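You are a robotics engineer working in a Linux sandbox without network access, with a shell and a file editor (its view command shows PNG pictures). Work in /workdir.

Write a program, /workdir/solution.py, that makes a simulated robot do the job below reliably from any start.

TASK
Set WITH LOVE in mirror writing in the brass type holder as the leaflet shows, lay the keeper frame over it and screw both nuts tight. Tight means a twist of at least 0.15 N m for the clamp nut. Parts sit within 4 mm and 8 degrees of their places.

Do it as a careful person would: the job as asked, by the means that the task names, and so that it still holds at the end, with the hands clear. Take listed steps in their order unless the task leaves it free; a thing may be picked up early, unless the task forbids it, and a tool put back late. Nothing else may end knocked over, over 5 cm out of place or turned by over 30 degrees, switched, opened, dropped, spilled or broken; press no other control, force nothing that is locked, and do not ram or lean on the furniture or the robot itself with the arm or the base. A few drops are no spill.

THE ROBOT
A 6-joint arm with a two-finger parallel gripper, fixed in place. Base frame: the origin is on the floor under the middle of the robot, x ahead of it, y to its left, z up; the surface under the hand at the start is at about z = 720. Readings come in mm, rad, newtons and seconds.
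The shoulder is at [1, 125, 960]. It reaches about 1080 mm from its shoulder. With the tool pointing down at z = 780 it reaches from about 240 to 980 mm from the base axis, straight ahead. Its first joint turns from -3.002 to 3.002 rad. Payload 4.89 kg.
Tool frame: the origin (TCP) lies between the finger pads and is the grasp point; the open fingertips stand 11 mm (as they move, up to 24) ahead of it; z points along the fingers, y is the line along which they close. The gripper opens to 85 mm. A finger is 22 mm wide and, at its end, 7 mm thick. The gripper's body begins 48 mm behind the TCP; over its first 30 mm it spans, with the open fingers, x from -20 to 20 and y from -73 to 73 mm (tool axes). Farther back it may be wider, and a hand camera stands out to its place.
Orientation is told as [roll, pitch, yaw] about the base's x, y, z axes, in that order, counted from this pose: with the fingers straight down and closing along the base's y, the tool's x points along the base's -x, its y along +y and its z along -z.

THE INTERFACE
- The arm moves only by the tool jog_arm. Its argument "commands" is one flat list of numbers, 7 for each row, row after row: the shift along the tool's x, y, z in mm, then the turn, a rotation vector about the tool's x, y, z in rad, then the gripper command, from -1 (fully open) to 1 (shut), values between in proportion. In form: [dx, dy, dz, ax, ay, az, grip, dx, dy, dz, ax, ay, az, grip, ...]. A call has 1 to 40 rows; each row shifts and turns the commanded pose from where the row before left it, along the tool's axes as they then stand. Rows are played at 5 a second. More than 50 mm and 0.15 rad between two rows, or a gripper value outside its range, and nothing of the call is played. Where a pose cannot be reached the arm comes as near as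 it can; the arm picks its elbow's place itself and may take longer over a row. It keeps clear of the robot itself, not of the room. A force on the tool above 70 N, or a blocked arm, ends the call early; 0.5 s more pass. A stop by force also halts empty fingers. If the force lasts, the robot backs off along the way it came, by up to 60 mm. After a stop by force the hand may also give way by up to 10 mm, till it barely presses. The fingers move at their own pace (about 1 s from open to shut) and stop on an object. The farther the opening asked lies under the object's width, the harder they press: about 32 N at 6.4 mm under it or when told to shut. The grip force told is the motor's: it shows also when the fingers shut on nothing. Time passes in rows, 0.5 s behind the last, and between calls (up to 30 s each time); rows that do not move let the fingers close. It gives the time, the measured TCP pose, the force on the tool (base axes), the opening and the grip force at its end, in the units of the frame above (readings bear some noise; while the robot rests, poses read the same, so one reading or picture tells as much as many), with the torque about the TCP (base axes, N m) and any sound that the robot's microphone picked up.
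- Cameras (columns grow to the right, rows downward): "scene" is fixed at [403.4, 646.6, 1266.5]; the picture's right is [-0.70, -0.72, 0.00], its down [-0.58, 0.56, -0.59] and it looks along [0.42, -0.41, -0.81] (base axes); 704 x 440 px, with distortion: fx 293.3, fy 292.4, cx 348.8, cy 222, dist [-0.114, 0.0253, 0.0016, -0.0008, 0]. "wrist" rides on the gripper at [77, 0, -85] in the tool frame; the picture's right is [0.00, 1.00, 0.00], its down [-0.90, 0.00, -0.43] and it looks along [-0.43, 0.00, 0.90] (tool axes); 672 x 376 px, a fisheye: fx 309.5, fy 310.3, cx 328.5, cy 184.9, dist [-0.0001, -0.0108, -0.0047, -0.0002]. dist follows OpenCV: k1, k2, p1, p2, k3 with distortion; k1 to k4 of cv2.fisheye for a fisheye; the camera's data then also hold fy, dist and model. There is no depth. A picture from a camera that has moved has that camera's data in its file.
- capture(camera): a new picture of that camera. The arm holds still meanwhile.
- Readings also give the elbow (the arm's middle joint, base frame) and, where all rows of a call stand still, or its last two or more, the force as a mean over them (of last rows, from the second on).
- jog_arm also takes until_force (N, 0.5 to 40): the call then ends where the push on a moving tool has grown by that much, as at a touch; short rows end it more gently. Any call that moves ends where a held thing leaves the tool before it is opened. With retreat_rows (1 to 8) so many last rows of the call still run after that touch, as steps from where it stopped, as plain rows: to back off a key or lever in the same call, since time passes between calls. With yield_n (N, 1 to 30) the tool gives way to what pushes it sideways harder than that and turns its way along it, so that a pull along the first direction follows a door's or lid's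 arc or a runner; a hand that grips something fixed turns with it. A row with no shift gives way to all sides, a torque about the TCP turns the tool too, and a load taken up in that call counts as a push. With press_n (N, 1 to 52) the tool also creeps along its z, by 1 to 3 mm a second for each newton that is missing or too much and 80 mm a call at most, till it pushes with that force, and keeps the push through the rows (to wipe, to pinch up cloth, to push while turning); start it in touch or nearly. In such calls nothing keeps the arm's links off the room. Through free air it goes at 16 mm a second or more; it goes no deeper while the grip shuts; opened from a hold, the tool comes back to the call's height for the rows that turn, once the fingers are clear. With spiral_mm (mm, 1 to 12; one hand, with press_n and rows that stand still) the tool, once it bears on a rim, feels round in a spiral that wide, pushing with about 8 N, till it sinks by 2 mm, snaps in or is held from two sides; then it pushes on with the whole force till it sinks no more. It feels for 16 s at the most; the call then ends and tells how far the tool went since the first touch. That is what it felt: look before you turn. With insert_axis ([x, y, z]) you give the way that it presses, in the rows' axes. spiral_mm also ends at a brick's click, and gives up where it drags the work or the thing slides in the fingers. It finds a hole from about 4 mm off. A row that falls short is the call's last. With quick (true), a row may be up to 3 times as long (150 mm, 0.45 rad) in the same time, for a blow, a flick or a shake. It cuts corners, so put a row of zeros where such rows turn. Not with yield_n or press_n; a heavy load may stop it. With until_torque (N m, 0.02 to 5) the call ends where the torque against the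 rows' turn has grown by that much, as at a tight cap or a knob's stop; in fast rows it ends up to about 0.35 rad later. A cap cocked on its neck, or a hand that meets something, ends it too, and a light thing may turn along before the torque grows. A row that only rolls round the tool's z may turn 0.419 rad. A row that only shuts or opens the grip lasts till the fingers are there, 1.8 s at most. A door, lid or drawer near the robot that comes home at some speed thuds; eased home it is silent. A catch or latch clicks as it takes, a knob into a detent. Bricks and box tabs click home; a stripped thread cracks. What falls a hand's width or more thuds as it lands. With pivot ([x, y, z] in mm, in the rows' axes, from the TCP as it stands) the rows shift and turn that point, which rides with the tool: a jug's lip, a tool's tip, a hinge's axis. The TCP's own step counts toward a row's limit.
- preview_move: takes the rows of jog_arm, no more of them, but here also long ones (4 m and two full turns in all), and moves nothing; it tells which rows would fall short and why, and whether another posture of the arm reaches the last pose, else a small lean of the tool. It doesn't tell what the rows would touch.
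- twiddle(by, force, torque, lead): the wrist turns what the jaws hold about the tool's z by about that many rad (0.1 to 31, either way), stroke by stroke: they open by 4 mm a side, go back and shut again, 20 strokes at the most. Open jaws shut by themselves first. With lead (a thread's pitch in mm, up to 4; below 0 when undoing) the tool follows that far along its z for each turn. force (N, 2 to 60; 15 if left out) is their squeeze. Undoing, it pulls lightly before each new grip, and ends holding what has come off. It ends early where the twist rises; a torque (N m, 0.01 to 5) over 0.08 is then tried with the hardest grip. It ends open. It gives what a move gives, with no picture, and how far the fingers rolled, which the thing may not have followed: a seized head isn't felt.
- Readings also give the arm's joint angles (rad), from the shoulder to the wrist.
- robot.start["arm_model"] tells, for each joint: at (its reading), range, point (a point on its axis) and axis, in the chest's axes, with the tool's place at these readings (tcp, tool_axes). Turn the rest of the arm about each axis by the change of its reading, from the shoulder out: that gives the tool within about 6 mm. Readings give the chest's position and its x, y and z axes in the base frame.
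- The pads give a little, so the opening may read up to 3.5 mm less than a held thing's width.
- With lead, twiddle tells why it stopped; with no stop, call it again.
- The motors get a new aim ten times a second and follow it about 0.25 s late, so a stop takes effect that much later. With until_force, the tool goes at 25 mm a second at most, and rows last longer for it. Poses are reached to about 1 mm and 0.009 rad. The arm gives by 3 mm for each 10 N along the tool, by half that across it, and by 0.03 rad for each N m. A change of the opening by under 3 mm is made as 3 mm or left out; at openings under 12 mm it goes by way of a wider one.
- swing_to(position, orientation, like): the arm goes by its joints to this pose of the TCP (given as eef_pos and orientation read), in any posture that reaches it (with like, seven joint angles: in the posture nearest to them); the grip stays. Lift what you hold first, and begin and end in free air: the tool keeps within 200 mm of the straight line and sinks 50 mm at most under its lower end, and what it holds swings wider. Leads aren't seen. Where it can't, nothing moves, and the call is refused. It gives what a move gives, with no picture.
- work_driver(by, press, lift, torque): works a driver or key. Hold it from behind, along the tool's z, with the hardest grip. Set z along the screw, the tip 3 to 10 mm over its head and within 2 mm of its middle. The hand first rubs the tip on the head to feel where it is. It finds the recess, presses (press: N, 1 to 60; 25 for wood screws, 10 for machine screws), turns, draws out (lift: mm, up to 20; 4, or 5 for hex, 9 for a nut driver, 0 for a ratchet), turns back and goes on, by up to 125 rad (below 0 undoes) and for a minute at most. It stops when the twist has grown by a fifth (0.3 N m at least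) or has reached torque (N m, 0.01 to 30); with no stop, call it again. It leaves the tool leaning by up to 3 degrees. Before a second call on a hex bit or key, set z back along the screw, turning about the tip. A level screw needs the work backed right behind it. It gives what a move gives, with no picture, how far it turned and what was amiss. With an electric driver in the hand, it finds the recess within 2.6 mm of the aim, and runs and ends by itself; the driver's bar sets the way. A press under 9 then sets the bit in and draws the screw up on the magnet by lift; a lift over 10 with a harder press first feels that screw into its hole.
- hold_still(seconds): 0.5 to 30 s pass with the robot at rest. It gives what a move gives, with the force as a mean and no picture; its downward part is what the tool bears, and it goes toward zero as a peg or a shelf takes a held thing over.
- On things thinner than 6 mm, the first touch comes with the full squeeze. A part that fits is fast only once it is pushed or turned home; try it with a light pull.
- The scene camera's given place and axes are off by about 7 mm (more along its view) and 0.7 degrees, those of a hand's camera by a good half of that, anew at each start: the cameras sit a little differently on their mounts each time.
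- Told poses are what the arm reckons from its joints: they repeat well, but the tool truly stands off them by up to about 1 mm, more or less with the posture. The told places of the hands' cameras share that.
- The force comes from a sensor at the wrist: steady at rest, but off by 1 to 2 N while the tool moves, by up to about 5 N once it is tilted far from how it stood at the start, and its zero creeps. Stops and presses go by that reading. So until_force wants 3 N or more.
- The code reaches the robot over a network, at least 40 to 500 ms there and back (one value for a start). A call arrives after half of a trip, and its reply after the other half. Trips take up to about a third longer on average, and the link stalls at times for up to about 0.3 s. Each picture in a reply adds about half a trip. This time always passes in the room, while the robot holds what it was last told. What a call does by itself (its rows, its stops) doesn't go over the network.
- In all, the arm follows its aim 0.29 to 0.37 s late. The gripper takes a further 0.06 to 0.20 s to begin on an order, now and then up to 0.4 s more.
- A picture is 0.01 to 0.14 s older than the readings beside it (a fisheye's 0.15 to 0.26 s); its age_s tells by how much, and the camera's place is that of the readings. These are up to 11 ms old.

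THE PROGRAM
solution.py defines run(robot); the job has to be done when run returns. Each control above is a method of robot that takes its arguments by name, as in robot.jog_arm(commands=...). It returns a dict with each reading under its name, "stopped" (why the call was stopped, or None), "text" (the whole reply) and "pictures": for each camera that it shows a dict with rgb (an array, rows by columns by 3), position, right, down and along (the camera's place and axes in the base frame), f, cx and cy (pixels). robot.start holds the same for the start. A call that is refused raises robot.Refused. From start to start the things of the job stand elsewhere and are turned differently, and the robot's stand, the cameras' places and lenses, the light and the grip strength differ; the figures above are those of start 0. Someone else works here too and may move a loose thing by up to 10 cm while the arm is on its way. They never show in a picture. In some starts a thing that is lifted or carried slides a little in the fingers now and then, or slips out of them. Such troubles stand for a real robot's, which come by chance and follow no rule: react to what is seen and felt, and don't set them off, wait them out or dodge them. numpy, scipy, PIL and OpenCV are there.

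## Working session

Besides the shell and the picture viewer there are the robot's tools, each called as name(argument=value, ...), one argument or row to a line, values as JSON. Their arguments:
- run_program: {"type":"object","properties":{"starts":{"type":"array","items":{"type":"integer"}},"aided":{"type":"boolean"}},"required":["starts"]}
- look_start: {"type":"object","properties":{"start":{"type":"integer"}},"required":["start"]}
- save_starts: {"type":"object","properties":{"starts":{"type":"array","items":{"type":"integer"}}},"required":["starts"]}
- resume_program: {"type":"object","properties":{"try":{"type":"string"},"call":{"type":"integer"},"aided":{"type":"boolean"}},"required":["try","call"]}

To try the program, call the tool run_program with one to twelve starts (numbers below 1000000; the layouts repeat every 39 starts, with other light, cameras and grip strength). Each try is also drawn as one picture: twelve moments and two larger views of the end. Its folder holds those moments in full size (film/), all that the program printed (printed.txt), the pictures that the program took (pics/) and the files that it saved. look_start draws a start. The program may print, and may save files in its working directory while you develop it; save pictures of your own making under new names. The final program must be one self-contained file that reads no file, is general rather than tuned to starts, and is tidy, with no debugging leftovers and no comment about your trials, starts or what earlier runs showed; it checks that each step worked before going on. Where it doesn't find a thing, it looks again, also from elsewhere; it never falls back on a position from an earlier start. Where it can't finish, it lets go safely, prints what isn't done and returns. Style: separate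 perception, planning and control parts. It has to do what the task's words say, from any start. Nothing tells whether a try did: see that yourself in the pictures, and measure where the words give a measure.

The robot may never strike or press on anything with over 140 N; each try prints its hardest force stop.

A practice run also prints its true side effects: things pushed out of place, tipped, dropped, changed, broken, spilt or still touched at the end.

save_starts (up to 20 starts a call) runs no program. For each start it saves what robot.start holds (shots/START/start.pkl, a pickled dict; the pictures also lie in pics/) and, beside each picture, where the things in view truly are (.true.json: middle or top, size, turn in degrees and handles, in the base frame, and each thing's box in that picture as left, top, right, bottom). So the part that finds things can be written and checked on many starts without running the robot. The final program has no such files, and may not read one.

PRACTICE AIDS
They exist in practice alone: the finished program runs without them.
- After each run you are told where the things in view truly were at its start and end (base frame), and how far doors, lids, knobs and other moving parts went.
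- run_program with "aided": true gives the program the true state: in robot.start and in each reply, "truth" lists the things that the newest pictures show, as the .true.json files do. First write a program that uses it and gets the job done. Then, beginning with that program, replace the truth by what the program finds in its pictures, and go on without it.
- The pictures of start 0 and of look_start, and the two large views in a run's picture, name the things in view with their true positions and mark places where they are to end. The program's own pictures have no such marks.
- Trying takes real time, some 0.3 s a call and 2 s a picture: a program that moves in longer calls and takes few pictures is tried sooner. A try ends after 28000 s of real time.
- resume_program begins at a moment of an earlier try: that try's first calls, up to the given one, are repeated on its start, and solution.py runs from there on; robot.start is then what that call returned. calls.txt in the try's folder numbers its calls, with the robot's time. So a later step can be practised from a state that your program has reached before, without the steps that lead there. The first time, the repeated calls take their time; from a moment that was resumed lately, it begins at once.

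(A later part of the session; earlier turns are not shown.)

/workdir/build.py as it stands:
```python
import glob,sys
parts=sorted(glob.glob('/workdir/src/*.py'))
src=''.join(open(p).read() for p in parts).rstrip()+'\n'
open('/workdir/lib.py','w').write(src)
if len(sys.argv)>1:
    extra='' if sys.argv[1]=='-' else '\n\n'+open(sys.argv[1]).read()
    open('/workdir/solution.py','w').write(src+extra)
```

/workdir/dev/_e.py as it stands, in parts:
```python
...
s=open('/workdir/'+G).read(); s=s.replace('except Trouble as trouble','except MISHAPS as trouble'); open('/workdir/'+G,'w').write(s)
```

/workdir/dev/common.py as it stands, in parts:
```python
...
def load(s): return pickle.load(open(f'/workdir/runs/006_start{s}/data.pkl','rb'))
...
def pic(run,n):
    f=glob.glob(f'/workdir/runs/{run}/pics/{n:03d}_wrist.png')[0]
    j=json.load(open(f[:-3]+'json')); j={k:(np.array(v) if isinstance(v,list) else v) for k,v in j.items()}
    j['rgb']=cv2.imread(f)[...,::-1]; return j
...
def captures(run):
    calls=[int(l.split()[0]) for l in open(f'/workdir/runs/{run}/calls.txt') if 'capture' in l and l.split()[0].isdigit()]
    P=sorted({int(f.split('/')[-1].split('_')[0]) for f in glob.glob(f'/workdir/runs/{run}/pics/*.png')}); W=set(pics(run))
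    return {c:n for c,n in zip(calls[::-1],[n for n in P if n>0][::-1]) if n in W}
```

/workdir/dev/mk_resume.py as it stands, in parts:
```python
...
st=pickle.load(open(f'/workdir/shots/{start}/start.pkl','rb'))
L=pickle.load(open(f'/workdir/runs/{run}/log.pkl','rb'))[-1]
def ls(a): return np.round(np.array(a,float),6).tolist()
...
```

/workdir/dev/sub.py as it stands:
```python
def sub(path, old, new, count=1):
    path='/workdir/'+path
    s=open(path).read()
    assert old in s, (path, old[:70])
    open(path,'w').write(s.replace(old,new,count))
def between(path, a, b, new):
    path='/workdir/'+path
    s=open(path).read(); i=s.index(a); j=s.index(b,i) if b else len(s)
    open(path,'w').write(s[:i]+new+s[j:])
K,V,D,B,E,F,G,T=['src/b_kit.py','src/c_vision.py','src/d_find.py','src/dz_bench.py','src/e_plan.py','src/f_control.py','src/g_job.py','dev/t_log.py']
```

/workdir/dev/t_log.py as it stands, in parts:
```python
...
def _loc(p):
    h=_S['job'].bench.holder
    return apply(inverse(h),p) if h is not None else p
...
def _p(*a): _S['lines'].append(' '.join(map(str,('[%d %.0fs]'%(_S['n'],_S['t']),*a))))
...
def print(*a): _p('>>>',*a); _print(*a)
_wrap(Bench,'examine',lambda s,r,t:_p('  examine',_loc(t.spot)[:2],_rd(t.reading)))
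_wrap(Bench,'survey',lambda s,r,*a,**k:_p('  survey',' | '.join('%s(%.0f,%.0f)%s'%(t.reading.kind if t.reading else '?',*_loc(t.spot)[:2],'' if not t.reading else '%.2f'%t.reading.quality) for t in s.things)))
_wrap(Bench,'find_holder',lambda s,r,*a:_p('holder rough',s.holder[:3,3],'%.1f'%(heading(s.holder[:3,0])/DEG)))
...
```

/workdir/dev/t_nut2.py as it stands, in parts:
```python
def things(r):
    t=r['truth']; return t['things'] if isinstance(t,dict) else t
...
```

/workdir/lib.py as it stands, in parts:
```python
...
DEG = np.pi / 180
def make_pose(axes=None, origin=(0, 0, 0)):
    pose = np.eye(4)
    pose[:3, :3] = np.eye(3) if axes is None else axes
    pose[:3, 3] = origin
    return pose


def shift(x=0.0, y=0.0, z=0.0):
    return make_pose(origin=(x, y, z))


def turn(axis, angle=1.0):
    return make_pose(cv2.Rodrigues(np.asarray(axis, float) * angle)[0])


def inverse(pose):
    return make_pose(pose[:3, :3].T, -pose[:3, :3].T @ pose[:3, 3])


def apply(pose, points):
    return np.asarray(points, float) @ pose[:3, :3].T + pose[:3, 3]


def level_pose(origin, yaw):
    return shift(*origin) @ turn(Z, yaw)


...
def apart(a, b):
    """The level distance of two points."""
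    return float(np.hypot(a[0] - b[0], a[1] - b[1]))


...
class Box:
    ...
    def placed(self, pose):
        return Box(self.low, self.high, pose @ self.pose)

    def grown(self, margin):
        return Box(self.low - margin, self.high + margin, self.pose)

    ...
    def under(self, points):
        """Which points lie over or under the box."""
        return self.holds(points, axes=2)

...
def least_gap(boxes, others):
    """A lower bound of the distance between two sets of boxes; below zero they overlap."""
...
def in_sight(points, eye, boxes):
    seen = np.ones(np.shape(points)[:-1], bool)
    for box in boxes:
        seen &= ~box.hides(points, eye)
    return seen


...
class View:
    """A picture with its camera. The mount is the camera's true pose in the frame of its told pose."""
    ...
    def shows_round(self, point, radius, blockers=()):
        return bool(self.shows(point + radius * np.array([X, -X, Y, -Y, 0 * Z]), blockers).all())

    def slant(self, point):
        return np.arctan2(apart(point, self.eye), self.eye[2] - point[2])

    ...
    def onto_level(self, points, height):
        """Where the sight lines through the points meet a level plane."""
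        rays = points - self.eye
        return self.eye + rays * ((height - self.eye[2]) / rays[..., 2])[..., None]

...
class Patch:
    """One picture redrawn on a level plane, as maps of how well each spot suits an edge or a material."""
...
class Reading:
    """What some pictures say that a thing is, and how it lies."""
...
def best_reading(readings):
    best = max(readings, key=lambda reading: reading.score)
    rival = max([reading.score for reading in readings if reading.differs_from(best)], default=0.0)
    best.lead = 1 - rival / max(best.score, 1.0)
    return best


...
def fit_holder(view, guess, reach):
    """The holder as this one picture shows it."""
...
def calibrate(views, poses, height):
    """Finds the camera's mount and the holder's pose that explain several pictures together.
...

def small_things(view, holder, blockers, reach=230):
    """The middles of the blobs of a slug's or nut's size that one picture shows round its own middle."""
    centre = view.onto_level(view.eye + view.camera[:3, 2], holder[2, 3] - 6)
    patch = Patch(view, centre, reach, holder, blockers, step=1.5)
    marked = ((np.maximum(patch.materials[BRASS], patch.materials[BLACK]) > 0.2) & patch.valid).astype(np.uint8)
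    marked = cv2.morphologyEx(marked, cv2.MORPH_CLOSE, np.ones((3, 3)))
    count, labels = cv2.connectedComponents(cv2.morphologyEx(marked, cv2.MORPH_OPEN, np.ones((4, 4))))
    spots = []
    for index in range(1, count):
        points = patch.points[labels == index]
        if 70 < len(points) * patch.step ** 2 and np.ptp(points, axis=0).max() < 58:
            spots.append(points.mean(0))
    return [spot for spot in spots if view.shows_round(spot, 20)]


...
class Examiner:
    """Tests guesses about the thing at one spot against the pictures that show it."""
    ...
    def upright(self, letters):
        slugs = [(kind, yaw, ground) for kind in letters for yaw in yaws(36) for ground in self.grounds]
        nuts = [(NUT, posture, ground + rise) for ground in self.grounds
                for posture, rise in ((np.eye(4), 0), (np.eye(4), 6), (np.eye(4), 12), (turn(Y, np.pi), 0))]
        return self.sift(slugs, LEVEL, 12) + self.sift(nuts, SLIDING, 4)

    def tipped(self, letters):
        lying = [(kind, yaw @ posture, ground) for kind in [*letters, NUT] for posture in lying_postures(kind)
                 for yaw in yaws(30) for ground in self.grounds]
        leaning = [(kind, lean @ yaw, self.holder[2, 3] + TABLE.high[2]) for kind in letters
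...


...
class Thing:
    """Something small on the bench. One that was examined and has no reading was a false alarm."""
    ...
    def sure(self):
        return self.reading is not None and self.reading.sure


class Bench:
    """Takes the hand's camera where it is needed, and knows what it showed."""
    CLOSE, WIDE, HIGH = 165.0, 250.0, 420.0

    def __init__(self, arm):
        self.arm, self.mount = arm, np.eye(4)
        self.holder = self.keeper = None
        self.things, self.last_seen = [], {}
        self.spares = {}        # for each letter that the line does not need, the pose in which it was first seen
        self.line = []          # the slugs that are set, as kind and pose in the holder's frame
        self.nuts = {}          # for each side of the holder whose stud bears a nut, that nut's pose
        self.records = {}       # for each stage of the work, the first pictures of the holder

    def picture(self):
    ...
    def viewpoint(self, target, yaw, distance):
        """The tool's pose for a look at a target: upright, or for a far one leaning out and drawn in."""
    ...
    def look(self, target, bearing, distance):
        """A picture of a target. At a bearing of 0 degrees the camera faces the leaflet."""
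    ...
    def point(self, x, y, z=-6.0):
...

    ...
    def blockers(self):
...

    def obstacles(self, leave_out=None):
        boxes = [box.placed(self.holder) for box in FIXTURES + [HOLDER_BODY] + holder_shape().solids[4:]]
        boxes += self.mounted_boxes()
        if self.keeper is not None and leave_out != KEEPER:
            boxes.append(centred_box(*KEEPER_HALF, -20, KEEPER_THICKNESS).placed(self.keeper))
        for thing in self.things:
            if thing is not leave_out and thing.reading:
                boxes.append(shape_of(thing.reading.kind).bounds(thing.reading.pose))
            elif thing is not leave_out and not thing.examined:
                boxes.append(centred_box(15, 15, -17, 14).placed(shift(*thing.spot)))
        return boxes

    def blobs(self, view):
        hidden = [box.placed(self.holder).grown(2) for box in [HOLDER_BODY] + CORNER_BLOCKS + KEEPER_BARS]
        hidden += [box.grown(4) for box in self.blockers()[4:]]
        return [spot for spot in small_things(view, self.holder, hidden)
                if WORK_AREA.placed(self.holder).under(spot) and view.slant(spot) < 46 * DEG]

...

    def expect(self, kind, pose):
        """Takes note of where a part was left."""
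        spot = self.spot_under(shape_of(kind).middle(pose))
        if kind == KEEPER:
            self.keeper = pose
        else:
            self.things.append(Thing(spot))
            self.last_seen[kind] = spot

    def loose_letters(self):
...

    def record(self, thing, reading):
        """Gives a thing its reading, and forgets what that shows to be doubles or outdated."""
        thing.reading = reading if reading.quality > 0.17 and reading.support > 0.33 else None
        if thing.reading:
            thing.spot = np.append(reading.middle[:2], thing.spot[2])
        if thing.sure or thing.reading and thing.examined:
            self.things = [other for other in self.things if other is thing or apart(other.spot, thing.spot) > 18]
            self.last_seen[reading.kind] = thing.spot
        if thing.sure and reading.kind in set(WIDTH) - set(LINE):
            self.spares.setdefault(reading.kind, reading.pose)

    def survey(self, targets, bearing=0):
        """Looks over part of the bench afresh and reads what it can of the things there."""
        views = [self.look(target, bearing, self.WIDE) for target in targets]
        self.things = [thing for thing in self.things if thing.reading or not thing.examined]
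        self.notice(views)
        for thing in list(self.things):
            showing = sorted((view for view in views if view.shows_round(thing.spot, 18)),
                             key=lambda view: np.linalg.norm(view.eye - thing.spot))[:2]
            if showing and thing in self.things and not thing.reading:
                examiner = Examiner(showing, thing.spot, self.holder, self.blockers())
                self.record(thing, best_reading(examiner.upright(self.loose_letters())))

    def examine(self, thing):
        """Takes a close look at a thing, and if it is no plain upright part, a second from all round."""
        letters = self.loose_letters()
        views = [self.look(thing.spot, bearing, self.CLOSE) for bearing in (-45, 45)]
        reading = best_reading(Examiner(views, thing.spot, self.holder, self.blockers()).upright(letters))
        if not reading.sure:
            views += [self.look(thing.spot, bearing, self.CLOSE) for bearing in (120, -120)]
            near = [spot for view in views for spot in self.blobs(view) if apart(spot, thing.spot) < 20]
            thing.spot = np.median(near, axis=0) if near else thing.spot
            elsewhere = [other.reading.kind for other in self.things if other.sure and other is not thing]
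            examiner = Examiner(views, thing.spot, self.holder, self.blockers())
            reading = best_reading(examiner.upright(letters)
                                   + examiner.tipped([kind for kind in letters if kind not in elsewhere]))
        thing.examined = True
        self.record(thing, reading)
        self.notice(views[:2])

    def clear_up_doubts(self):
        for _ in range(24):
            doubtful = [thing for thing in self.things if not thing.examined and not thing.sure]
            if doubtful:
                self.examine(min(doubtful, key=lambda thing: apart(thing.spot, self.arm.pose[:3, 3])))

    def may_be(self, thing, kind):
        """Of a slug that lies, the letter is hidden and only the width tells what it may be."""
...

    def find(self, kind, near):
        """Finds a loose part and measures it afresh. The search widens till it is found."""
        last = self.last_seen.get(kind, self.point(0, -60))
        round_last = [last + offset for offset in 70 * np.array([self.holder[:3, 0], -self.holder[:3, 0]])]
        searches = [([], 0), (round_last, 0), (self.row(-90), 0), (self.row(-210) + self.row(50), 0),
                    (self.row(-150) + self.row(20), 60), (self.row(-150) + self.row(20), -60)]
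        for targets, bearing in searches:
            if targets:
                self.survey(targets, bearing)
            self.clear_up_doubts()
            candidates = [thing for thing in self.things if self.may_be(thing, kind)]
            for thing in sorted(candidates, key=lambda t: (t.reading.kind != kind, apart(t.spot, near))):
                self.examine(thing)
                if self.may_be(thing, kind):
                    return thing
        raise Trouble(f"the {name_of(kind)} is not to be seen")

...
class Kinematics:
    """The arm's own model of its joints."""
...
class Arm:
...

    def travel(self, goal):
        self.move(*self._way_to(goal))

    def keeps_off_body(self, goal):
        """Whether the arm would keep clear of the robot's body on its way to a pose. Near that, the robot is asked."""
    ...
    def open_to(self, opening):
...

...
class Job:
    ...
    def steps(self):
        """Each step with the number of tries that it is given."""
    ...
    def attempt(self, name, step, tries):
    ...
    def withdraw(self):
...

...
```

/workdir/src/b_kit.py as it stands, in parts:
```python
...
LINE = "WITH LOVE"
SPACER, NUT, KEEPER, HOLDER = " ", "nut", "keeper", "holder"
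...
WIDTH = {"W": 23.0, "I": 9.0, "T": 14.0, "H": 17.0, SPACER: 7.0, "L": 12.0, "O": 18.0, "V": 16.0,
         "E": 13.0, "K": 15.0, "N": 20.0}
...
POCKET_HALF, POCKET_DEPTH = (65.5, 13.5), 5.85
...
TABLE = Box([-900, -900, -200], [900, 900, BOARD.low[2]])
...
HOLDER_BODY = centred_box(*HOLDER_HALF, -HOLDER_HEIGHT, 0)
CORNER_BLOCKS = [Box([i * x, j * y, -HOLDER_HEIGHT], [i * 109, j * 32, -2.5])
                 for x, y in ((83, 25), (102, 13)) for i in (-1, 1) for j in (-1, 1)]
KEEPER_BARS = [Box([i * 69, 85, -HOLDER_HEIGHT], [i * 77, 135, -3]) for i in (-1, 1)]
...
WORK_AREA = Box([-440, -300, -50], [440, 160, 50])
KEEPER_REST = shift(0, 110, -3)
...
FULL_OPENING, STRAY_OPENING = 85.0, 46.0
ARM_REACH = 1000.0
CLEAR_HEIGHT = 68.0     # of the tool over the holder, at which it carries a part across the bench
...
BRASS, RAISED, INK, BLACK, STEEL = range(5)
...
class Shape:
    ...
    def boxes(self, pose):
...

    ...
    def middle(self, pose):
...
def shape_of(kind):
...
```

View /workdir/v.png

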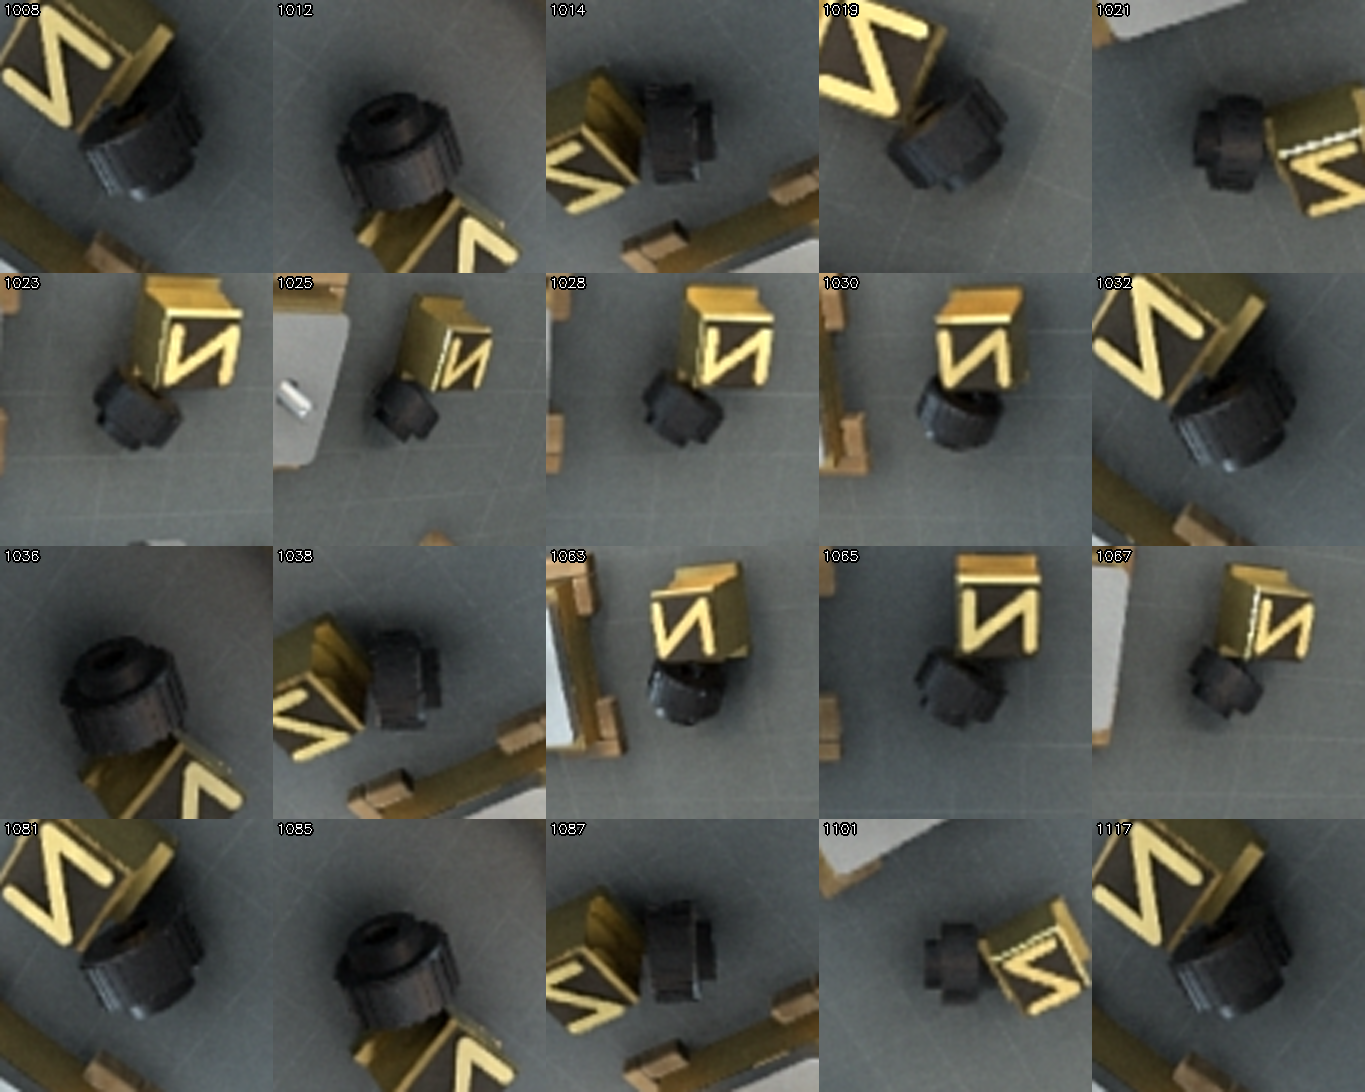

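```bash
cd /workdir/dev && python3 - <<'EOF'
from sub import *
sub(D,'''def small_things(view, holder, blockers, reach=230):
    """The middles of the blobs of a slug's or nut's size that one picture shows round its own middle."""''','''def small_things(view, holder, known, reach=230):
    """The middles of the blobs of a slug's or nut's size that one picture shows beside the known boxes."""''')
sub(D,'''    patch = Patch(view, centre, reach, holder, blockers, step=1.5)
    marked = ((np.maximum(patch.materials[BRASS], patch.materials[BLACK]) > 0.2) & patch.valid).astype(np.uint8)
    marked = cv2.morphologyEx(marked, cv2.MORPH_CLOSE, np.ones((3, 3)))
''','''    patch = Patch(view, centre, reach, holder, known, step=1.5)
    marked = (np.maximum(patch.materials[BRASS], patch.materials[BLACK]) > 0.2) & patch.valid
    marked[marked] = in_sight(view.onto_level(patch.points[marked], holder[2, 3] + TABLE.high[2]), view.eye, known)
    marked = cv2.morphologyEx(marked.astype(np.uint8), cv2.MORPH_CLOSE, np.ones((3, 3)))
''')
sub(B,'''        return self.reading is not None and self.reading.sure
''','''        return self.reading is not None and self.reading.sure

    @property
    def well_read(self):
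        return self.sure or self.examined and self.reading is not None and self.reading.quality > 0.4

    @property
    def bounds(self):
        return shape_of(self.reading.kind).bounds(self.reading.pose)

    def outdates(self, other):
        """Whether another thing is only this one seen before, or cannot be there beside it."""
        return other is not self and apart(other.spot, self.spot) < 18 and (
            not other.well_read or other.reading.kind == self.reading.kind
            or least_gap([self.bounds], [other.bounds]) < -5)
''')
sub(B,'''                boxes.append(shape_of(thing.reading.kind).bounds(thing.reading.pose))''','''                boxes.append(thing.bounds)''')
between(B,'    def blobs(self, view):','    def expect(','''    def known_boxes(self):
        return [thing.bounds for thing in self.things if thing.well_read]

    def examiner(self, views, thing):
        return Examiner(views, thing.spot, self.holder, self.blockers() + self.known_boxes())

    def blobs(self, view):
        hidden = [box.placed(self.holder).grown(2) for box in [HOLDER_BODY] + CORNER_BLOCKS + KEEPER_BARS]
        hidden += [box.grown(4) for box in self.blockers()[4:]] + [box.grown(2) for box in self.known_boxes()]
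        return [spot for spot in small_things(view, self.holder, hidden)
                if WORK_AREA.placed(self.holder).under(spot) and view.slant(spot) < 46 * DEG]

    def notice(self, views):
        """Takes note of the blobs in some pictures that belong to nothing known."""
        sightings = [(view.slant(spot), spot) for view in views for spot in self.blobs(view)]
        for _, spot in sorted(sightings, key=lambda sighting: sighting[0]):
            if all(thing.well_read or apart(spot, thing.spot) > (25 if thing.reading else 17) for thing in self.things):
                self.things.append(Thing(spot))

''')
sub(B,'''[other for other in self.things if other is thing or apart(other.spot, thing.spot) > 18]''','''[other for other in self.things if not thing.outdates(other)]''')
between(B,'    def survey(self','    def clear_up_doubts','''    def survey(self, targets, bearing=0):
        """Looks over part of the bench afresh, reads what it can of the things there, and notes what touches them."""
        views = [self.look(target, bearing, self.WIDE) for target in targets]
        self.things = [thing for thing in self.things if thing.reading or not thing.examined]
        for thing in self.things:
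            if any(view.shows_round(thing.spot, 18) and view.slant(thing.spot) < 40 * DEG for view in views):
                thing.reading, thing.examined = None, False
        self.notice(views)
        for thing in list(self.things):
            showing = sorted((view for view in views if view.shows_round(thing.spot, 18)),
                             key=lambda view: np.linalg.norm(view.eye - thing.spot))[:2]
            if showing and thing in self.things and not thing.reading:
                self.record(thing, best_reading(self.examiner(showing, thing).upright(self.loose_letters())))
        self.notice(views)

    def examine(self, thing):
        """Takes a close look at a thing, and if it is no plain upright part, a second from all round."""
        letters, thing.reading = self.loose_letters(), None
        views = [self.look(thing.spot, bearing, self.CLOSE) for bearing in (-45, 45)]
        reading = best_reading(self.examiner(views, thing).upright(letters))
        if not reading.sure:
            views += [self.look(thing.spot, bearing, self.CLOSE) for bearing in (120, -120)]
            near = [spot for view in views for spot in self.blobs(view) if apart(spot, thing.spot) < 20]
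            thing.spot = np.median(near, axis=0) if near else thing.spot
            elsewhere = [other.reading.kind for other in self.things if other.sure]
            examiner = self.examiner(views, thing)
            reading = best_reading(examiner.upright(letters)
                                   + examiner.tipped([kind for kind in letters if kind not in elsewhere]))
        thing.examined = True
        self.record(thing, reading)
        self.notice(views[:2])

''')
EOF
cd .. && python3 build.py && cd dev && cat > c_mask.py <<'EOF'
"""replays take_stock's survey and the examines of a logged run on its pictures; lists extra things"""
from common import *
import re
class FakeArm: opening=85.0; pose=np.eye(4)
for run in sys.argv[1:]:
    L=pickle.load(open(f'/workdir/runs/{run}/log.pkl','rb'))[0]
    C=captures(run); cs=sorted(C); T=open(f'/workdir/runs/{run}/full.txt').read().splitlines()
    b=Bench(FakeArm()); b.holder,b.mount=L['holder'],L['mount']; b.keeper=b.holder@KEEPER_REST
    loc=lambda p: apply(inverse(b.holder),p)[:2]
    n=[int(l[1:].split()[0]) for l in T if 'survey' in l][0]
    Q=[c for c in cs if c<=n][-7:]; b.look=lambda *a: View(pic(run,C[Q.pop(0)]),b.mount,85.0)
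    t=time.time(); b.survey([0]*7)
    print(run,'%.0fs'%(time.time()-t),' | '.join('%s(%.0f,%.0f)%s'%(x.reading.kind if x.reading else '?',*loc(x.spot),'%.2f'%x.reading.quality if x.reading else '') for x in b.things))
    print('   was',[l for l in T if 'survey' in l][0][18:])
    extra=tot=0
    for l in T:
        m=re.match(r"\[(\d+) .*examine \[\s*(\S+)\s+(\S+?)\s*\] '(.*)' at .* T0 ",l)
        if not m: continue
        n=int(m[1]); views=[View(pic(run,C[c]),b.mount,85.0) for c in [c for c in cs if c<=n][-2:]]
        th=Thing(b.point(float(m[2]),float(m[3]))); b.things=[th]
        b.record(th,best_reading(b.examiner(views,th).upright([m[4]] if m[4]!=NUT else ['I']))); th.examined=True
        if not th.well_read: continue
        b.notice(views); tot+=1
        near=[x for x in b.things[1:] if apart(x.spot,th.spot)<30]
        if near: extra+=1; print('      extra',n,repr(m[4]),loc(th.spot),[loc(x.spot)-loc(th.spot) for x in near])
    print('   examines',tot,'with extra',extra,flush=True)
EOF
(timeout 560 python3 c_mask.py 037_start64 037_start65 037_start66 037_start67 > /tmp/m1.txt 2>&1 & timeout 560 python3 c_mask.py 037_start69 037_start70 037_start75 033_start55 > /tmp/m2.txt 2>&1; wait); cat /tmp/m1.txt /tmp/m2.txt | cut -c1-330
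```

```text
037_start64 13s V(194,-55)0.59 | K(-200,-75)0.58 |  (155,-75)0.52 | L(-140,-51)0.53 | N(-150,-10)0.62 | T(-1,-125)0.47 | I(63,-138)0.45 | H(-159,-110)0.61 | O(-289,-80)0.60 | E(90,-84)0.61 | W(36,-74)0.60 | nut(-190,70)0.65 | nut(190,71)0.67
   was V(194,-55)0.59 | K(-200,-75)0.58 |  (155,-75)0.52 | L(-140,-51)0.53 | N(-150,-10)0.62 | T(-1,-125)0.47 | I(63,-138)0.45 | H(-159,-110)0.61 | O(-289,-80)0.60 | E(90,-84)0.61 | W(36,-74)0.60 | nut(-190,70)0.65 | nut(190,71)0.67
   examines 11 with extra 0
037_start65 11s K(-199,-75)0.64 | ?(-15,-163) | W(158,-40)0.61 | V(240,-39)0.58 | N(-150,-10)0.64 | L(-254,-73)0.64 |  (190,-121)0.58 | I(-72,-134)0.54 | O(-319,-84)0.53 | H(120,-83)0.61 |  (-312,-25)0.30 | nut(190,71)0.65 | nut(-189,70)0.68
   was K(-199,-75)0.64 | ?(-15,-163) | W(158,-40)0.61 | V(240,-39)0.58 | N(-150,-10)0.64 | L(-254,-73)0.64 |  (190,-121)0.58 | I(-72,-134)0.54 | O(-319,-84)0.53 | H(120,-83)0.61 |  (-312,-25)0.30 | nut(190,71)0.65 | nut(-189,70)0.68
   examines 15 with extra 0
037_start66 12s K(-200,-75)0.57 | V(136,-50)0.51 | N(-150,-10)0.56 | W(-56,-145)0.52 | H(-289,-116)0.56 | T(-177,-125)0.54 | L(63,-132)0.55 | O(-94,-77)0.55 |  (280,-90)0.48 | E(-4,-81)0.50 | nut(-190,70)0.60 | nut(190,70)0.63 | I(-49,-70)0.44
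   was K(-200,-75)0.57 | V(136,-50)0.51 | N(-150,-10)0.56 | W(-56,-145)0.52 | H(-289,-116)0.56 | T(-177,-125)0.54 | L(63,-132)0.55 | O(-94,-77)0.55 |  (280,-90)0.48 | E(-4,-81)0.50 | nut(-190,70)0.60 | nut(190,70)0.63 | I(-49,-70)0.44
   examines 11 with extra 0
037_start67 13s K(-200,-75)0.68 | W(216,-21)0.66 | T(-95,-169)0.18 | N(-150,-10)0.71 | O(-54,-167)0.61 | E(129,-51)0.66 |  (156,-120)0.59 | I(85,-142)0.59 | V(275,-40)0.64 | H(-296,-101)0.64 | L(-309,-11)0.51 | nut(-190,70)0.73 | nut(190,70)0.72
   was K(-200,-75)0.68 | W(216,-21)0.66 | T(-95,-169)0.18 | N(-150,-10)0.71 | O(-54,-167)0.61 | E(129,-51)0.66 |  (156,-120)0.59 | I(85,-142)0.59 | V(275,-40)0.64 | H(-296,-101)0.64 | L(-309,-11)0.51 | nut(-190,70)0.73 | nut(190,70)0.72
   examines 14 with extra 0
037_start69 12s K(-200,-75)0.73 | W(219,-47)0.73 | H(-178,-169)0.69 | N(-150,-10)0.70 | L(-319,-132)0.68 | O(6,-127)0.63 | E(259,-116)0.69 | I(60,-142)0.57 | V(150,-90)0.65 |  (-40,-77)0.65 | nut(-190,69)0.70 | nut(190,70)0.75 | T(29,-62)0.64
   was K(-200,-75)0.73 | W(219,-47)0.73 | H(-178,-169)0.69 | N(-150,-10)0.70 | L(-319,-132)0.68 | O(6,-127)0.63 | E(259,-116)0.69 | I(60,-142)0.57 | V(150,-90)0.65 |  (-40,-77)0.65 | nut(-190,69)0.70 | nut(190,70)0.75 | T(29,-62)0.64
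   examines 11 with extra 0
037_start70 11s K(-200,-75)0.55 | ?(-98,-175) | H(-140,-79)0.57 | N(-150,-10)0.56 |  (118,-52)0.48 | L(-250,-10)0.51 | T(-239,-137)0.50 | V(-56,-106)0.51 | E(85,-105)0.55 | ?(-310,-57) | nut(-190,70)0.62 | nut(190,71)0.64 | I(44,-56)0.51
   was K(-200,-75)0.55 | ?(-98,-175) | H(-140,-79)0.57 | N(-150,-10)0.56 |  (118,-52)0.48 | L(-250,-10)0.51 | T(-239,-137)0.50 | V(-56,-106)0.51 | E(85,-105)0.55 | ?(-310,-57) | nut(-190,70)0.62 | nut(190,71)0.64 | I(44,-56)0.51
   examines 13 with extra 0
037_start75 11s K(-200,-75)0.65 | V(-31,-170)0.61 | O(-241,-91)0.70 | E(-90,-163)0.62 | N(-150,-10)0.66 | W(252,-131)0.68 |  (168,-125)0.58 | T(-112,-119)0.63 | I(46,-174)0.52 | L(81,-50)0.63 | H(25,-73)0.65 | nut(190,70)0.74 | nut(-190,70)0.72
   was K(-200,-75)0.65 | V(-31,-170)0.61 | O(-241,-91)0.70 | E(-90,-163)0.62 | N(-150,-10)0.66 | W(252,-131)0.68 |  (168,-125)0.58 | T(-112,-119)0.63 | I(46,-174)0.52 | L(81,-50)0.63 | H(25,-73)0.65 | nut(190,70)0.74 | nut(-190,70)0.72
   examines 11 with extra 0
033_start55 13s K(-200,-75)0.62 | L(-16,-146)0.50 | O(-242,-28)0.61 | N(-150,-10)0.64 | ?(30,-136) | T(142,-127)0.54 |  (270,-46)0.51 | V(62,-144)0.63 | H(-320,-53)0.61 | I(-66,-96)0.50 | E(61,-66)0.62 | nut(190,71)0.69 | nut(-190,71)0.67 | W(17,-58)0.63
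   was K(-200,-75)0.62 | L(-16,-146)0.50 | O(-242,-28)0.61 | N(-150,-10)0.64 | ?(30,-136) | T(142,-127)0.54 |  (270,-46)0.51 | V(62,-144)0.63 | H(-320,-53)0.61 | I(-66,-96)0.50 | E(61,-66)0.62 | nut(190,71)0.69 | nut(-190,71)0.67 | W(17,-58)0.62
   examines 15 with extra 0
```

```bash
cd /workdir/dev && python3 - <<'EOF'
from sub import *
sub(B,'''                self.examine(thing)
                if self.may_be(thing, kind):
                    return thing
''','''                if thing in self.things:
                    self.examine(thing)
                    self.clear_up_doubts()
                if thing in self.things and self.may_be(thing, kind):
                    return thing
''')
sub(B,'''                if WORK_AREA.placed(self.holder).under(spot) and view.slant(spot) < 46 * DEG]''','''                if WORK_AREA.placed(self.holder).under(spot) and view.slant(spot) < 46 * DEG
                and np.hypot(*spot[:2]) < LEANING_REACH]''')
sub(K,'ARM_REACH = 1000.0','ARM_REACH, LEANING_REACH = 1000.0, 1070.0')
sub(F,'''    def travel(self, goal):
''','''    def travel(self, goal):
        if np.linalg.norm(self.aim[:3, 3] - self.pose[:3, 3]) > 3:      # small errors add up over many rows
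            self.aim = make_pose(self.aim[:3, :3], self.pose[:3, 3])
''')
EOF
cd .. && python3 build.py && cd dev && cat > _t.py <<'EOF'
from common import *
run='040_start200'; C=captures(run); cs=sorted(C)
st=pickle.load(open('/workdir/shots/5/start.pkl','rb'))
class A: kinematics=Kinematics(st)
b=Bench(A()); b.holder=level_pose([739,527,744],-45*DEG)
for r in (1030,1070):
    print(r,[[int(any(b.viewpoint(apply(turn(Z,a*DEG),[r,0,738]),(45+be+x)*DEG,165) is not None for x in (0,20,-20,45,-45))) for be in (-45,45,120,-120)] for a in (5,15,25,45,55)])
views=[View(pic(run,C[c]),opening=85) for c in cs[1:8]]
H=b.holder
for reach in (20,4):
    R=[fit_holder(v,H,reach) for v in views]
    M,H=calibrate(views,[r.pose for r in R],744)
print(H[:3,3],M[:3,3],[round(r.support,2) for r in R])
line=[];end=POCKET_HALF[0]
for k in LINE: line.append((k,shift(end-WIDTH[k]/2,0,-POCKET_DEPTH))); end-=WIDTH[k]
pickle.dump([dict(holder=H,mount=M,line=line)],open(f'/workdir/runs/{run}/log.pkl','wb'))
EOF
python3 _t.py; sed -n 965,1010p ../runs/040_start200/calls.txt | tr '\n' ';'; cat b_nut.py | head -30
```

```text
1030 [[1, 1, 1, 1], [1, 1, 1, 1], [1, 1, 1, 1], [1, 1, 1, 1], [1, 1, 1, 1]]
1070 [[1, 1, 1, 1], [1, 1, 1, 1], [1, 1, 1, 1], [1, 1, 1, 1], [1, 1, 1, 1]]
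[738.34 527.64 744.  ] [ 0.05 -2.05 -3.33] [0.92, 0.96, 0.98, 0.96, 0.93, 0.88, 0.94]
965 1840.8 s jog_arm;966 1841.0 s capture;967 1845.9 s jog_arm;968 1846.1 s capture;969 1854.9 s jog_arm;970 1855.1 s capture;971 1862.4 s jog_arm;972 1862.5 s capture;973 1866.9 s jog_arm;974 1867.1 s capture;975 1871.6 s jog_arm;976 1871.7 s capture;977 1880.1 s jog_arm;978 1880.3 s capture;979 1886.2 s jog_arm;980 1886.3 s capture;981 1888.2 s jog_arm;982 1888.4 s capture;983 1890.3 s jog_arm;984 1890.4 s capture;985 1892.4 s jog_arm;986 1892.5 s capture;987 1894.4 s jog_arm;988 1894.6 s capture;989 1898.5 s jog_arm;990 1898.7 s capture;991 1900.8 s jog_arm;992 1901.0 s capture;993 1902.9 s jog_arm;994 1903.0 s capture;995 1905.0 s jog_arm;996 1905.1 s capture;997 1907.1 s jog_arm;998 1907.2 s capture;999 1912.0 s jog_arm;1000 1912.1 s capture;1001 1917.0 s jog_arm;1002 1917.1 s capture;1003 1922.1 s jog_arm;1004 1922.3 s capture;1005 1931.1 s jog_arm;1006 1931.3 s capture;1007 1938.3 s jog_arm;1008 1938.5 s capture;1009 1942.9 s jog_arm;1010 1943.0 s capture;def body(job):
    arm=job.arm; arm.grip=1.0; rb=job.robot
    def yaw():
        r=rb.capture(camera='wrist'); return [(t['yaw'],t['centre'][2]) for t in _S.get('all',[]) if t['name']=='clamp nut' and t['centre'][2]>752]
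    def stroke(tag,h=5,step=0.07,n=15,still=0):
        job.regrip_nut(1,h); w=arm.opening; arm.tare(); tr=[]
        for i in range(n):
            arm._play([[0,0,0,0,0,step,1.0]]+arm._still(still)); tr.append('%.2f'%arm.moment[2])
        _p(tag,'w',w,arm.opening,'F',arm.squeeze,' '.join(tr),yaw())
    _p(yaw())
    for i in range(4): stroke('plain')
    stroke('still',still=2)
    for i in range(2):
        job.regrip_nut(1,5); arm.roll(0.5)
        r=rb.twiddle(by=0.4,force=60,torque=0.3,lead=1); _p('TW',r['text'].replace('\n',' | ')); arm._read(r); arm.aim=arm.pose; _p(yaw())
    stroke('after')
```

```bash
cd /workdir/dev && cat > b_200.py <<'EOF'
def body(job):
    b=job.bench; b.keeper=b.holder.copy(); b.nuts[1]=b.holder@shift(86,0,5)
    job.arm.open_to(85)
    b.survey([b.point(-150,0),b.point(-200,-60)]); b.clear_up_doubts()
    _p('FROM NOTHING',[(t.reading and t.reading.kind,_loc(t.spot)) for t in b.things])
    b.things=[]
    for k,x,y in (('K',-200,-75),('N',-150,-10)):
        p=b.holder@shift(x,y,-13); t=Thing(b.point(x,y)); b.things.append(t); b.record(t,Reading(k,p,1,.6,.8,.4))
    b.last_seen[NUT]=b.point(-130,30); job.dropped=True
    for st in job.steps()[-2:]: _p(st[0],job.attempt(*st))
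    job.withdraw()
EOF
python3 mk_resume.py 040_start200 b_200.py
```

```text
(no output)
```

resume_program(
  try="040_start200",
  call=1009,
)

```text
start 200: the program ran to its end; ended at 2988 s after 550 calls; force stops 0; side effects: none; picture: runs/041_start200/film.png
truly, at the start (base frame, mm): letter w slug middle [701.0, 449.0, 741.0], turned 148.0 degrees; letter i slug middle [702.0, 311.0, 732.0], turned -36.0 degrees; letter t slug middle [732.0, 418.0, 741.0], turned -97.0 degrees; letter h slug middle [525.0, 725.0, 741.0], turned -69.0 degrees; spacer slug middle [824.0, 323.0, 738.0], turned -89.0 degrees; letter l slug middle [583.0, 475.0, 741.0], turned 96.0 degrees; letter o slug middle [532.0, 542.0, 741.0], turned -16.0 degrees; letter v slug middle [817.0, 418.0, 741.0], turned -132.0 degrees; letter e slug middle [655.0, 510.0, 741.0], turned 110.0 degrees; keeper frame middle [816.0, 605.0, 742.0], turned -45.0 degrees; clamp nut middle [654.0, 711.0, 749.0], turned -45.0 degrees; clamp nut middle [923.0, 442.0, 749.0], turned -45.0 degrees; letter k slug middle [544.0, 615.0, 741.0], turned -45.0 degrees; letter n slug middle [626.0, 626.0, 741.0], turned -45.0 degrees
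truly, at the end (base frame, mm): letter w slug middle [777.0, 489.0, 749.0], turned -45.0 degrees; letter i slug middle [765.0, 500.0, 749.0], turned 135.0 degrees; letter t slug middle [757.0, 509.0, 749.0], turned -45.0 degrees; letter h slug middle [746.0, 519.0, 749.0], turned 135.0 degrees; spacer slug middle [738.0, 528.0, 746.0], turned -45.0 degrees; letter l slug middle [731.0, 535.0, 749.0], turned -45.0 degrees; letter o slug middle [721.0, 545.0, 749.0], turned 135.0 degrees; letter v slug middle [709.0, 557.0, 749.0], turned -45.0 degrees; letter e slug middle [698.0, 568.0, 749.0], turned -45.0 degrees; keeper frame middle [739.0, 527.0, 746.0], turned -45.0 degrees; clamp nut middle [678.0, 588.0, 756.0], turned 123.0 degrees; clamp nut middle [799.0, 466.0, 756.0], turned -139.0 degrees; letter n slug middle [625.0, 626.0, 741.0], turned -45.0 degrees; letter k slug middle [544.0, 615.0, 741.0], turned -45.0 degrees; type holder middle [738.0, 527.0, 745.0], turned -45.0 degrees; type kit board middle [746.0, 534.0, 733.0], turned -45.0 degrees
Could not yet screw the second nut tight: the clamp nut does not go down into its place.
Could not yet screw the second nut tight: the fingers did not close on the clamp nut.
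Could not yet screw the second nut tight: a move was cut short (stopped in row 4: the held thing left the tool; the commanded pose is now the measured one).
A nut is down on the keeper frame and holds 0.32 N m.
```

```bash
cd /workdir && cut -c1-200 runs/041_start200/full.txt
```

```text
[5 1948s]   survey K(-200,-75)0.66 | N(-150,-11)0.68 | ?(-190,70)
[13 1971s]   examine [-189.7   71.6] none
[21 1994s]   examine [-141.4    8.4] 'nut' at [-141.4    8.4   -5.8] yaw 45 T0 q0.37 s0.42 l0.03
[21 1994s] FROM NOTHING [('K', array([-199.8,  -75.3,   -6. ])), ('N', array([-149.7,  -11.1,   -6. ])), (None, array([-189.7,   71.6,   -6. ])), ('nut', array([-141.4,    8.4,   -6. ]))]
[26 2006s]   stud -1 None 'nut' at [-87.   -0.   19.4] yaw -0 T0 q-0.60 s0.20 l1.00
[35 2017s]   survey K(-200,-75)0.71 | N(-150,-11)0.67 | ?(-190,71) | ?(-139,16)
[43 2038s]   examine [-140.7   16.2] none
[51 2062s]   examine [-190.    71.4] none
[61 2078s]   survey K(-200,-75)0.62 | N(-150,-11)0.56
[84 2107s]   survey K(-200,-75)0.63 | N(-150,-10)0.66 | ?(-190,71) | ?(190,70) | ?(-142,18)
[92 2135s]   examine [189.9  71.5] none
[100 2158s]   examine [-141.6    8.3] 'nut' at [-141.6    8.3   -6.1] yaw 45 T0 q0.41 s0.46 l0.06
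[108 2183s]   examine [-189.8   71.3] none
[116 2206s]   examine [-141.8    8.5] 'nut' at [-141.8    8.5   -5.8] yaw 45 T0 q0.38 s0.42 l0.30
[116 2206s]   take 'nut' lean 0 open 34 span 21.6
[120 2222s]     feel False [-138.8   11.9   17.1] left 1.0 w 34.5
[122 2225s]   took w 23.2 F 34
[124 2233s]     held d [-0.   0.3  0.7] rot [ 0. -0.  0.] sup 0.51 
[127 2238s]     feel True [-90.3  -0.2  47.9] left 10.4 w 23.2
[129 2239s]     held d [ 0.  -0.1 -0.4] rot [-0.  0.  0.] sup 0.51 
[131 2242s]     feel True [-90.4  -0.2  48.1] left 11.0 w 23.2
[133 2244s]     held d [-0.   0.2  0.5] rot [ 0. -0.  0.] sup 0.48 
[136 2248s]     feel True [-89.4  -0.3  48.1] left 10.5 w 23.2
[138 2250s]     held d [ 0.  -0.1 -0.5] rot [-0.  0.  0.] sup 0.59 
[140 2253s]     feel True [-90.8   1.3  48. ] left 10.9 w 23.2
[142 2254s]     held d [-0.   0.1  0.5] rot [ 0. -0. -0.] sup 0.53 
[144 2257s]     feel True [-90.3  -0.9  47.8] left 10.2 w 23.2
[146 2259s]     held d [ 0.   0.  -0.1] rot [0. 0. 0.] sup 0.53 
[148 2262s]     feel True [-91.5  -0.3  47.8] left 10.3 w 23.2
[150 2263s]     held d [ 0.   0.1 -0.2] rot [0. 0. 0.] sup 0.50 
[155 2270s]     feel True [-89.2   0.3  47.8] left 10.4 w 23.2
[157 2272s]     held d [ 0.   0.1 -0.2] rot [0. 0. 0.] sup 0.65 
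[160 2276s]     feel True [-89.8  -1.7  47.9] left 10.7 w 23.2
[162 2277s]     held d [ 0.  -0.   0.2] rot [0. 0. 0.] sup 0.60 
[164 2281s]     feel True [-91.   -0.2  48. ] left 10.7 w 23.2
[166 2282s]     held d [-0.  -0.   0.2] rot [ 0.  0. -0.] sup 0.56 
[168 2285s]     feel True [-91.6  -2.3  47.8] left 10.3 w 23.2
[170 2286s]     held d [ 0.   0.  -0.1] rot [0. 0. 0.] sup 0.56 
[174 2292s]     feel True [-88.2  -0.3  47.6] left 10.1 w 23.2
[176 2294s]     held d [-0.   0.1  0.6] rot [ 0. -0. -0.] sup 0.52 
[178 2297s]     feel True [-90.3   1.9  47.8] left 9.8 w 23.2
[180 2299s]     held d [-0.   0.  -0.4] rot [0. 0. 0.] sup 0.54 
[182 2302s]     feel True [-90.5  -2.4  47.7] left 10.1 w 23.2
[184 2303s]     held d [ 0.   0.  -0.6] rot [0. 0. 0.] sup 0.57 
[186 2307s]     feel True [-92.8  -0.5  47.8] left 10.8 w 23.2
[188 2308s]     held d [-0.  -0.1  0.6] rot [ 0. -0. -0.] sup 0.55 
[190 2311s]     feel True [-88.    1.2  47.8] left 10.3 w 23.2
[192 2312s]     held d [ 0.  -0.1 -0.2] rot [0. 0. 0.] sup 0.51 
[195 2317s]     feel True [-87.9  -1.9  48. ] left 10.7 w 23.2
[197 2318s]     held d [0.  0.1 0.1] rot [0. 0. 0.] sup 0.59 
[199 2322s]     feel True [-89.1   1.3  47.8] left 10.4 w 23.2
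[201 2323s]     held d [-0.  -0.   0.3] rot [ 0.  0. -0.] sup 0.58 
[204 2328s]     feel True [-89.4  -2.4  47.5] left 9.8 w 23.2
[206 2329s]     held d [ 0.  -0.1 -0.5] rot [-0.  0.  0.] sup 0.57 
[208 2332s]     feel True [-91.3   2.3  47.8] left 10.5 w 23.2
[210 2334s]     held d [0.  0.  0.1] rot [0. 0. 0.] sup 0.55 
[212 2337s]     feel True [-91.4  -2.6  47.7] left 10.3 w 23.2
[214 2338s]     held d [ 0.   0.  -0.2] rot [0. 0. 0.] sup 0.56 
[216 2342s]     feel True [-92.5   0.5  47.7] left 10.5 w 23.2
[218 2343s]     held d [-0.  -0.   0.2] rot [ 0. -0.  0.] sup 0.55 
[220 2346s]     feel True [-92.3  -1.4  47.7] left 10.3 w 23.2
[221 2348s] >>> Could not yet screw the second nut tight: the clamp nut does not go down into its place.
[222 2349s]   put [-60. -60. -13.] T0
[224 2358s]     feel True [-59.9 -55.   16.9] left 3.6 w 23.2
[233 2375s]   stud -1 None 'nut' at [-85.6   0.4  16.9] yaw 0 T0 q-0.60 s0.18 l1.00
[237 2380s]   newcomers [array([-57.5, -47. ,   1.3]), array([-122.2,    3. ,    9.2])]
[242 2389s]   examine [-60.2 -58.9] 'nut' at [-60.2 -58.9  -5.7] yaw 45 T0 q0.42 s0.41 l0.50
[246 2398s]   examine [-60. -59.] 'nut' at [-60. -59.  -6.] yaw 45 T0 q0.42 s0.45 l0.53
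[246 2398s]   take 'nut' lean 0 open 34 span 21.6
[251 2410s]     feel False [-59.9 -58.9  18.1] left 0.4 w 34.5
[254 2414s] >>> Could not yet screw the second nut tight: the fingers did not close on the clamp nut.
[261 2431s]   stud -1 None 'nut' at [-86.7  -0.2  11.5] yaw 0 T0 q-0.62 s0.19 l1.00
[265 2437s]   newcomers [array([-122.3,    2.7,    9. ]), array([-56.9, -48.6,   0.7])]
[274 2458s]   examine [-60.5 -58.9] 'nut' at [-60.5 -58.9  -2.8] yaw -43 T90 q0.45 s0.66 l0.38
[274 2458s]   take 'nut' lean 36 open 33.6 span 21.6
[278 2474s]     feel False [-48.9 -70.5  13.5] left 0.6 w 33.5
[280 2477s] STOP stopped in row 4: the held thing left the tool; the commanded pose is now the measured one
[280 2477s] >>> Could not yet screw the second nut tight: a move was cut short (stopped in row 4: the held thing left the tool; the commanded pose is now the measured one).
[288 2494s]   stud -1 None 'nut' at [-86.7   0.4  10.9] yaw -0 T0 q-0.62 s0.21 l1.00
[292 2499s]   newcomers [array([-122.1,    2.7,    9.2]), array([-54.6, -50. ,   0.3])]
[301 2519s]   examine [-57.9 -60.6] 'nut' at [-57.9 -60.6  -3. ] yaw -45 T90 q0.48 s0.61 l0.41
[301 2519s]   take 'nut' lean 36 open 33.6 span 21.6
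[306 2536s]     feel False [-46.1 -71.7  13.5] left 0.5 w 33.5
[308 2539s]   took w 22.0 F 34
[308 2539s]   put [-60. -60. -13.] T0
[310 2550s]     feel True [-68.  -73.8   9.6] left 3.5 w 22.0
[317 2568s]   examine [-59.9 -59.9] 'nut' at [-59.9 -59.9  -7. ] yaw 45 T0 q0.62 s0.75 l0.40
[321 2577s]   examine [-60.6 -60. ] 'nut' at [-60.6 -60.   -7. ] yaw 45 T0 q0.56 s0.71 l0.28
[321 2577s]   take 'nut' lean 0 open 34 span 21.6
[325 2587s]     feel False [-60.2 -59.4  16.3] left 0.8 w 34.5
[327 2590s]   took w 21.2 F 34
[329 2598s]     held d [0.  0.1 1.5] rot [-0.  0.  0.] sup 0.64 
[333 2604s]     feel True [-86.6   0.5  44.2] left 5.5 w 21.2
[340 2617s]   stud -1 10.805419227028892 'nut' at [-86.   -0.6  17.8] yaw -0 T0 q0.44 s0.69 l1.00
[345 2629s]     feel False [-86.3   0.   41.9] left 0.4 w 28.0
[519 2935s]   twist 0.235, F 34 [-86.3   0.6  36.6]
[530 2950s]   twist 0.315, F 34 [-86.4   0.3  35.6]
[537 2962s]   stud -1 4.649223690263057 'nut' at [-86.   -0.2  11.6] yaw -0 T0 q0.36 s0.65 l1.00
[537 2962s] >>> A nut is down on the keeper frame and holds 0.32 N m.
[537 2962s] screw the second nut tight True
[542 2972s]   examine [-199.9  -74.8] 'K' at [-199.9  -74.8   -2. ] yaw 0 T0 q0.74 s0.82 l0.36
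[547 2982s]   examine [-150.1  -10.8] 'N' at [-150.1  -10.8   -1.7] yaw 180 T0 q0.72 s0.76 l0.48
[547 2982s] see that the spare letters are in place True
[550 2988s] cpu 60
```

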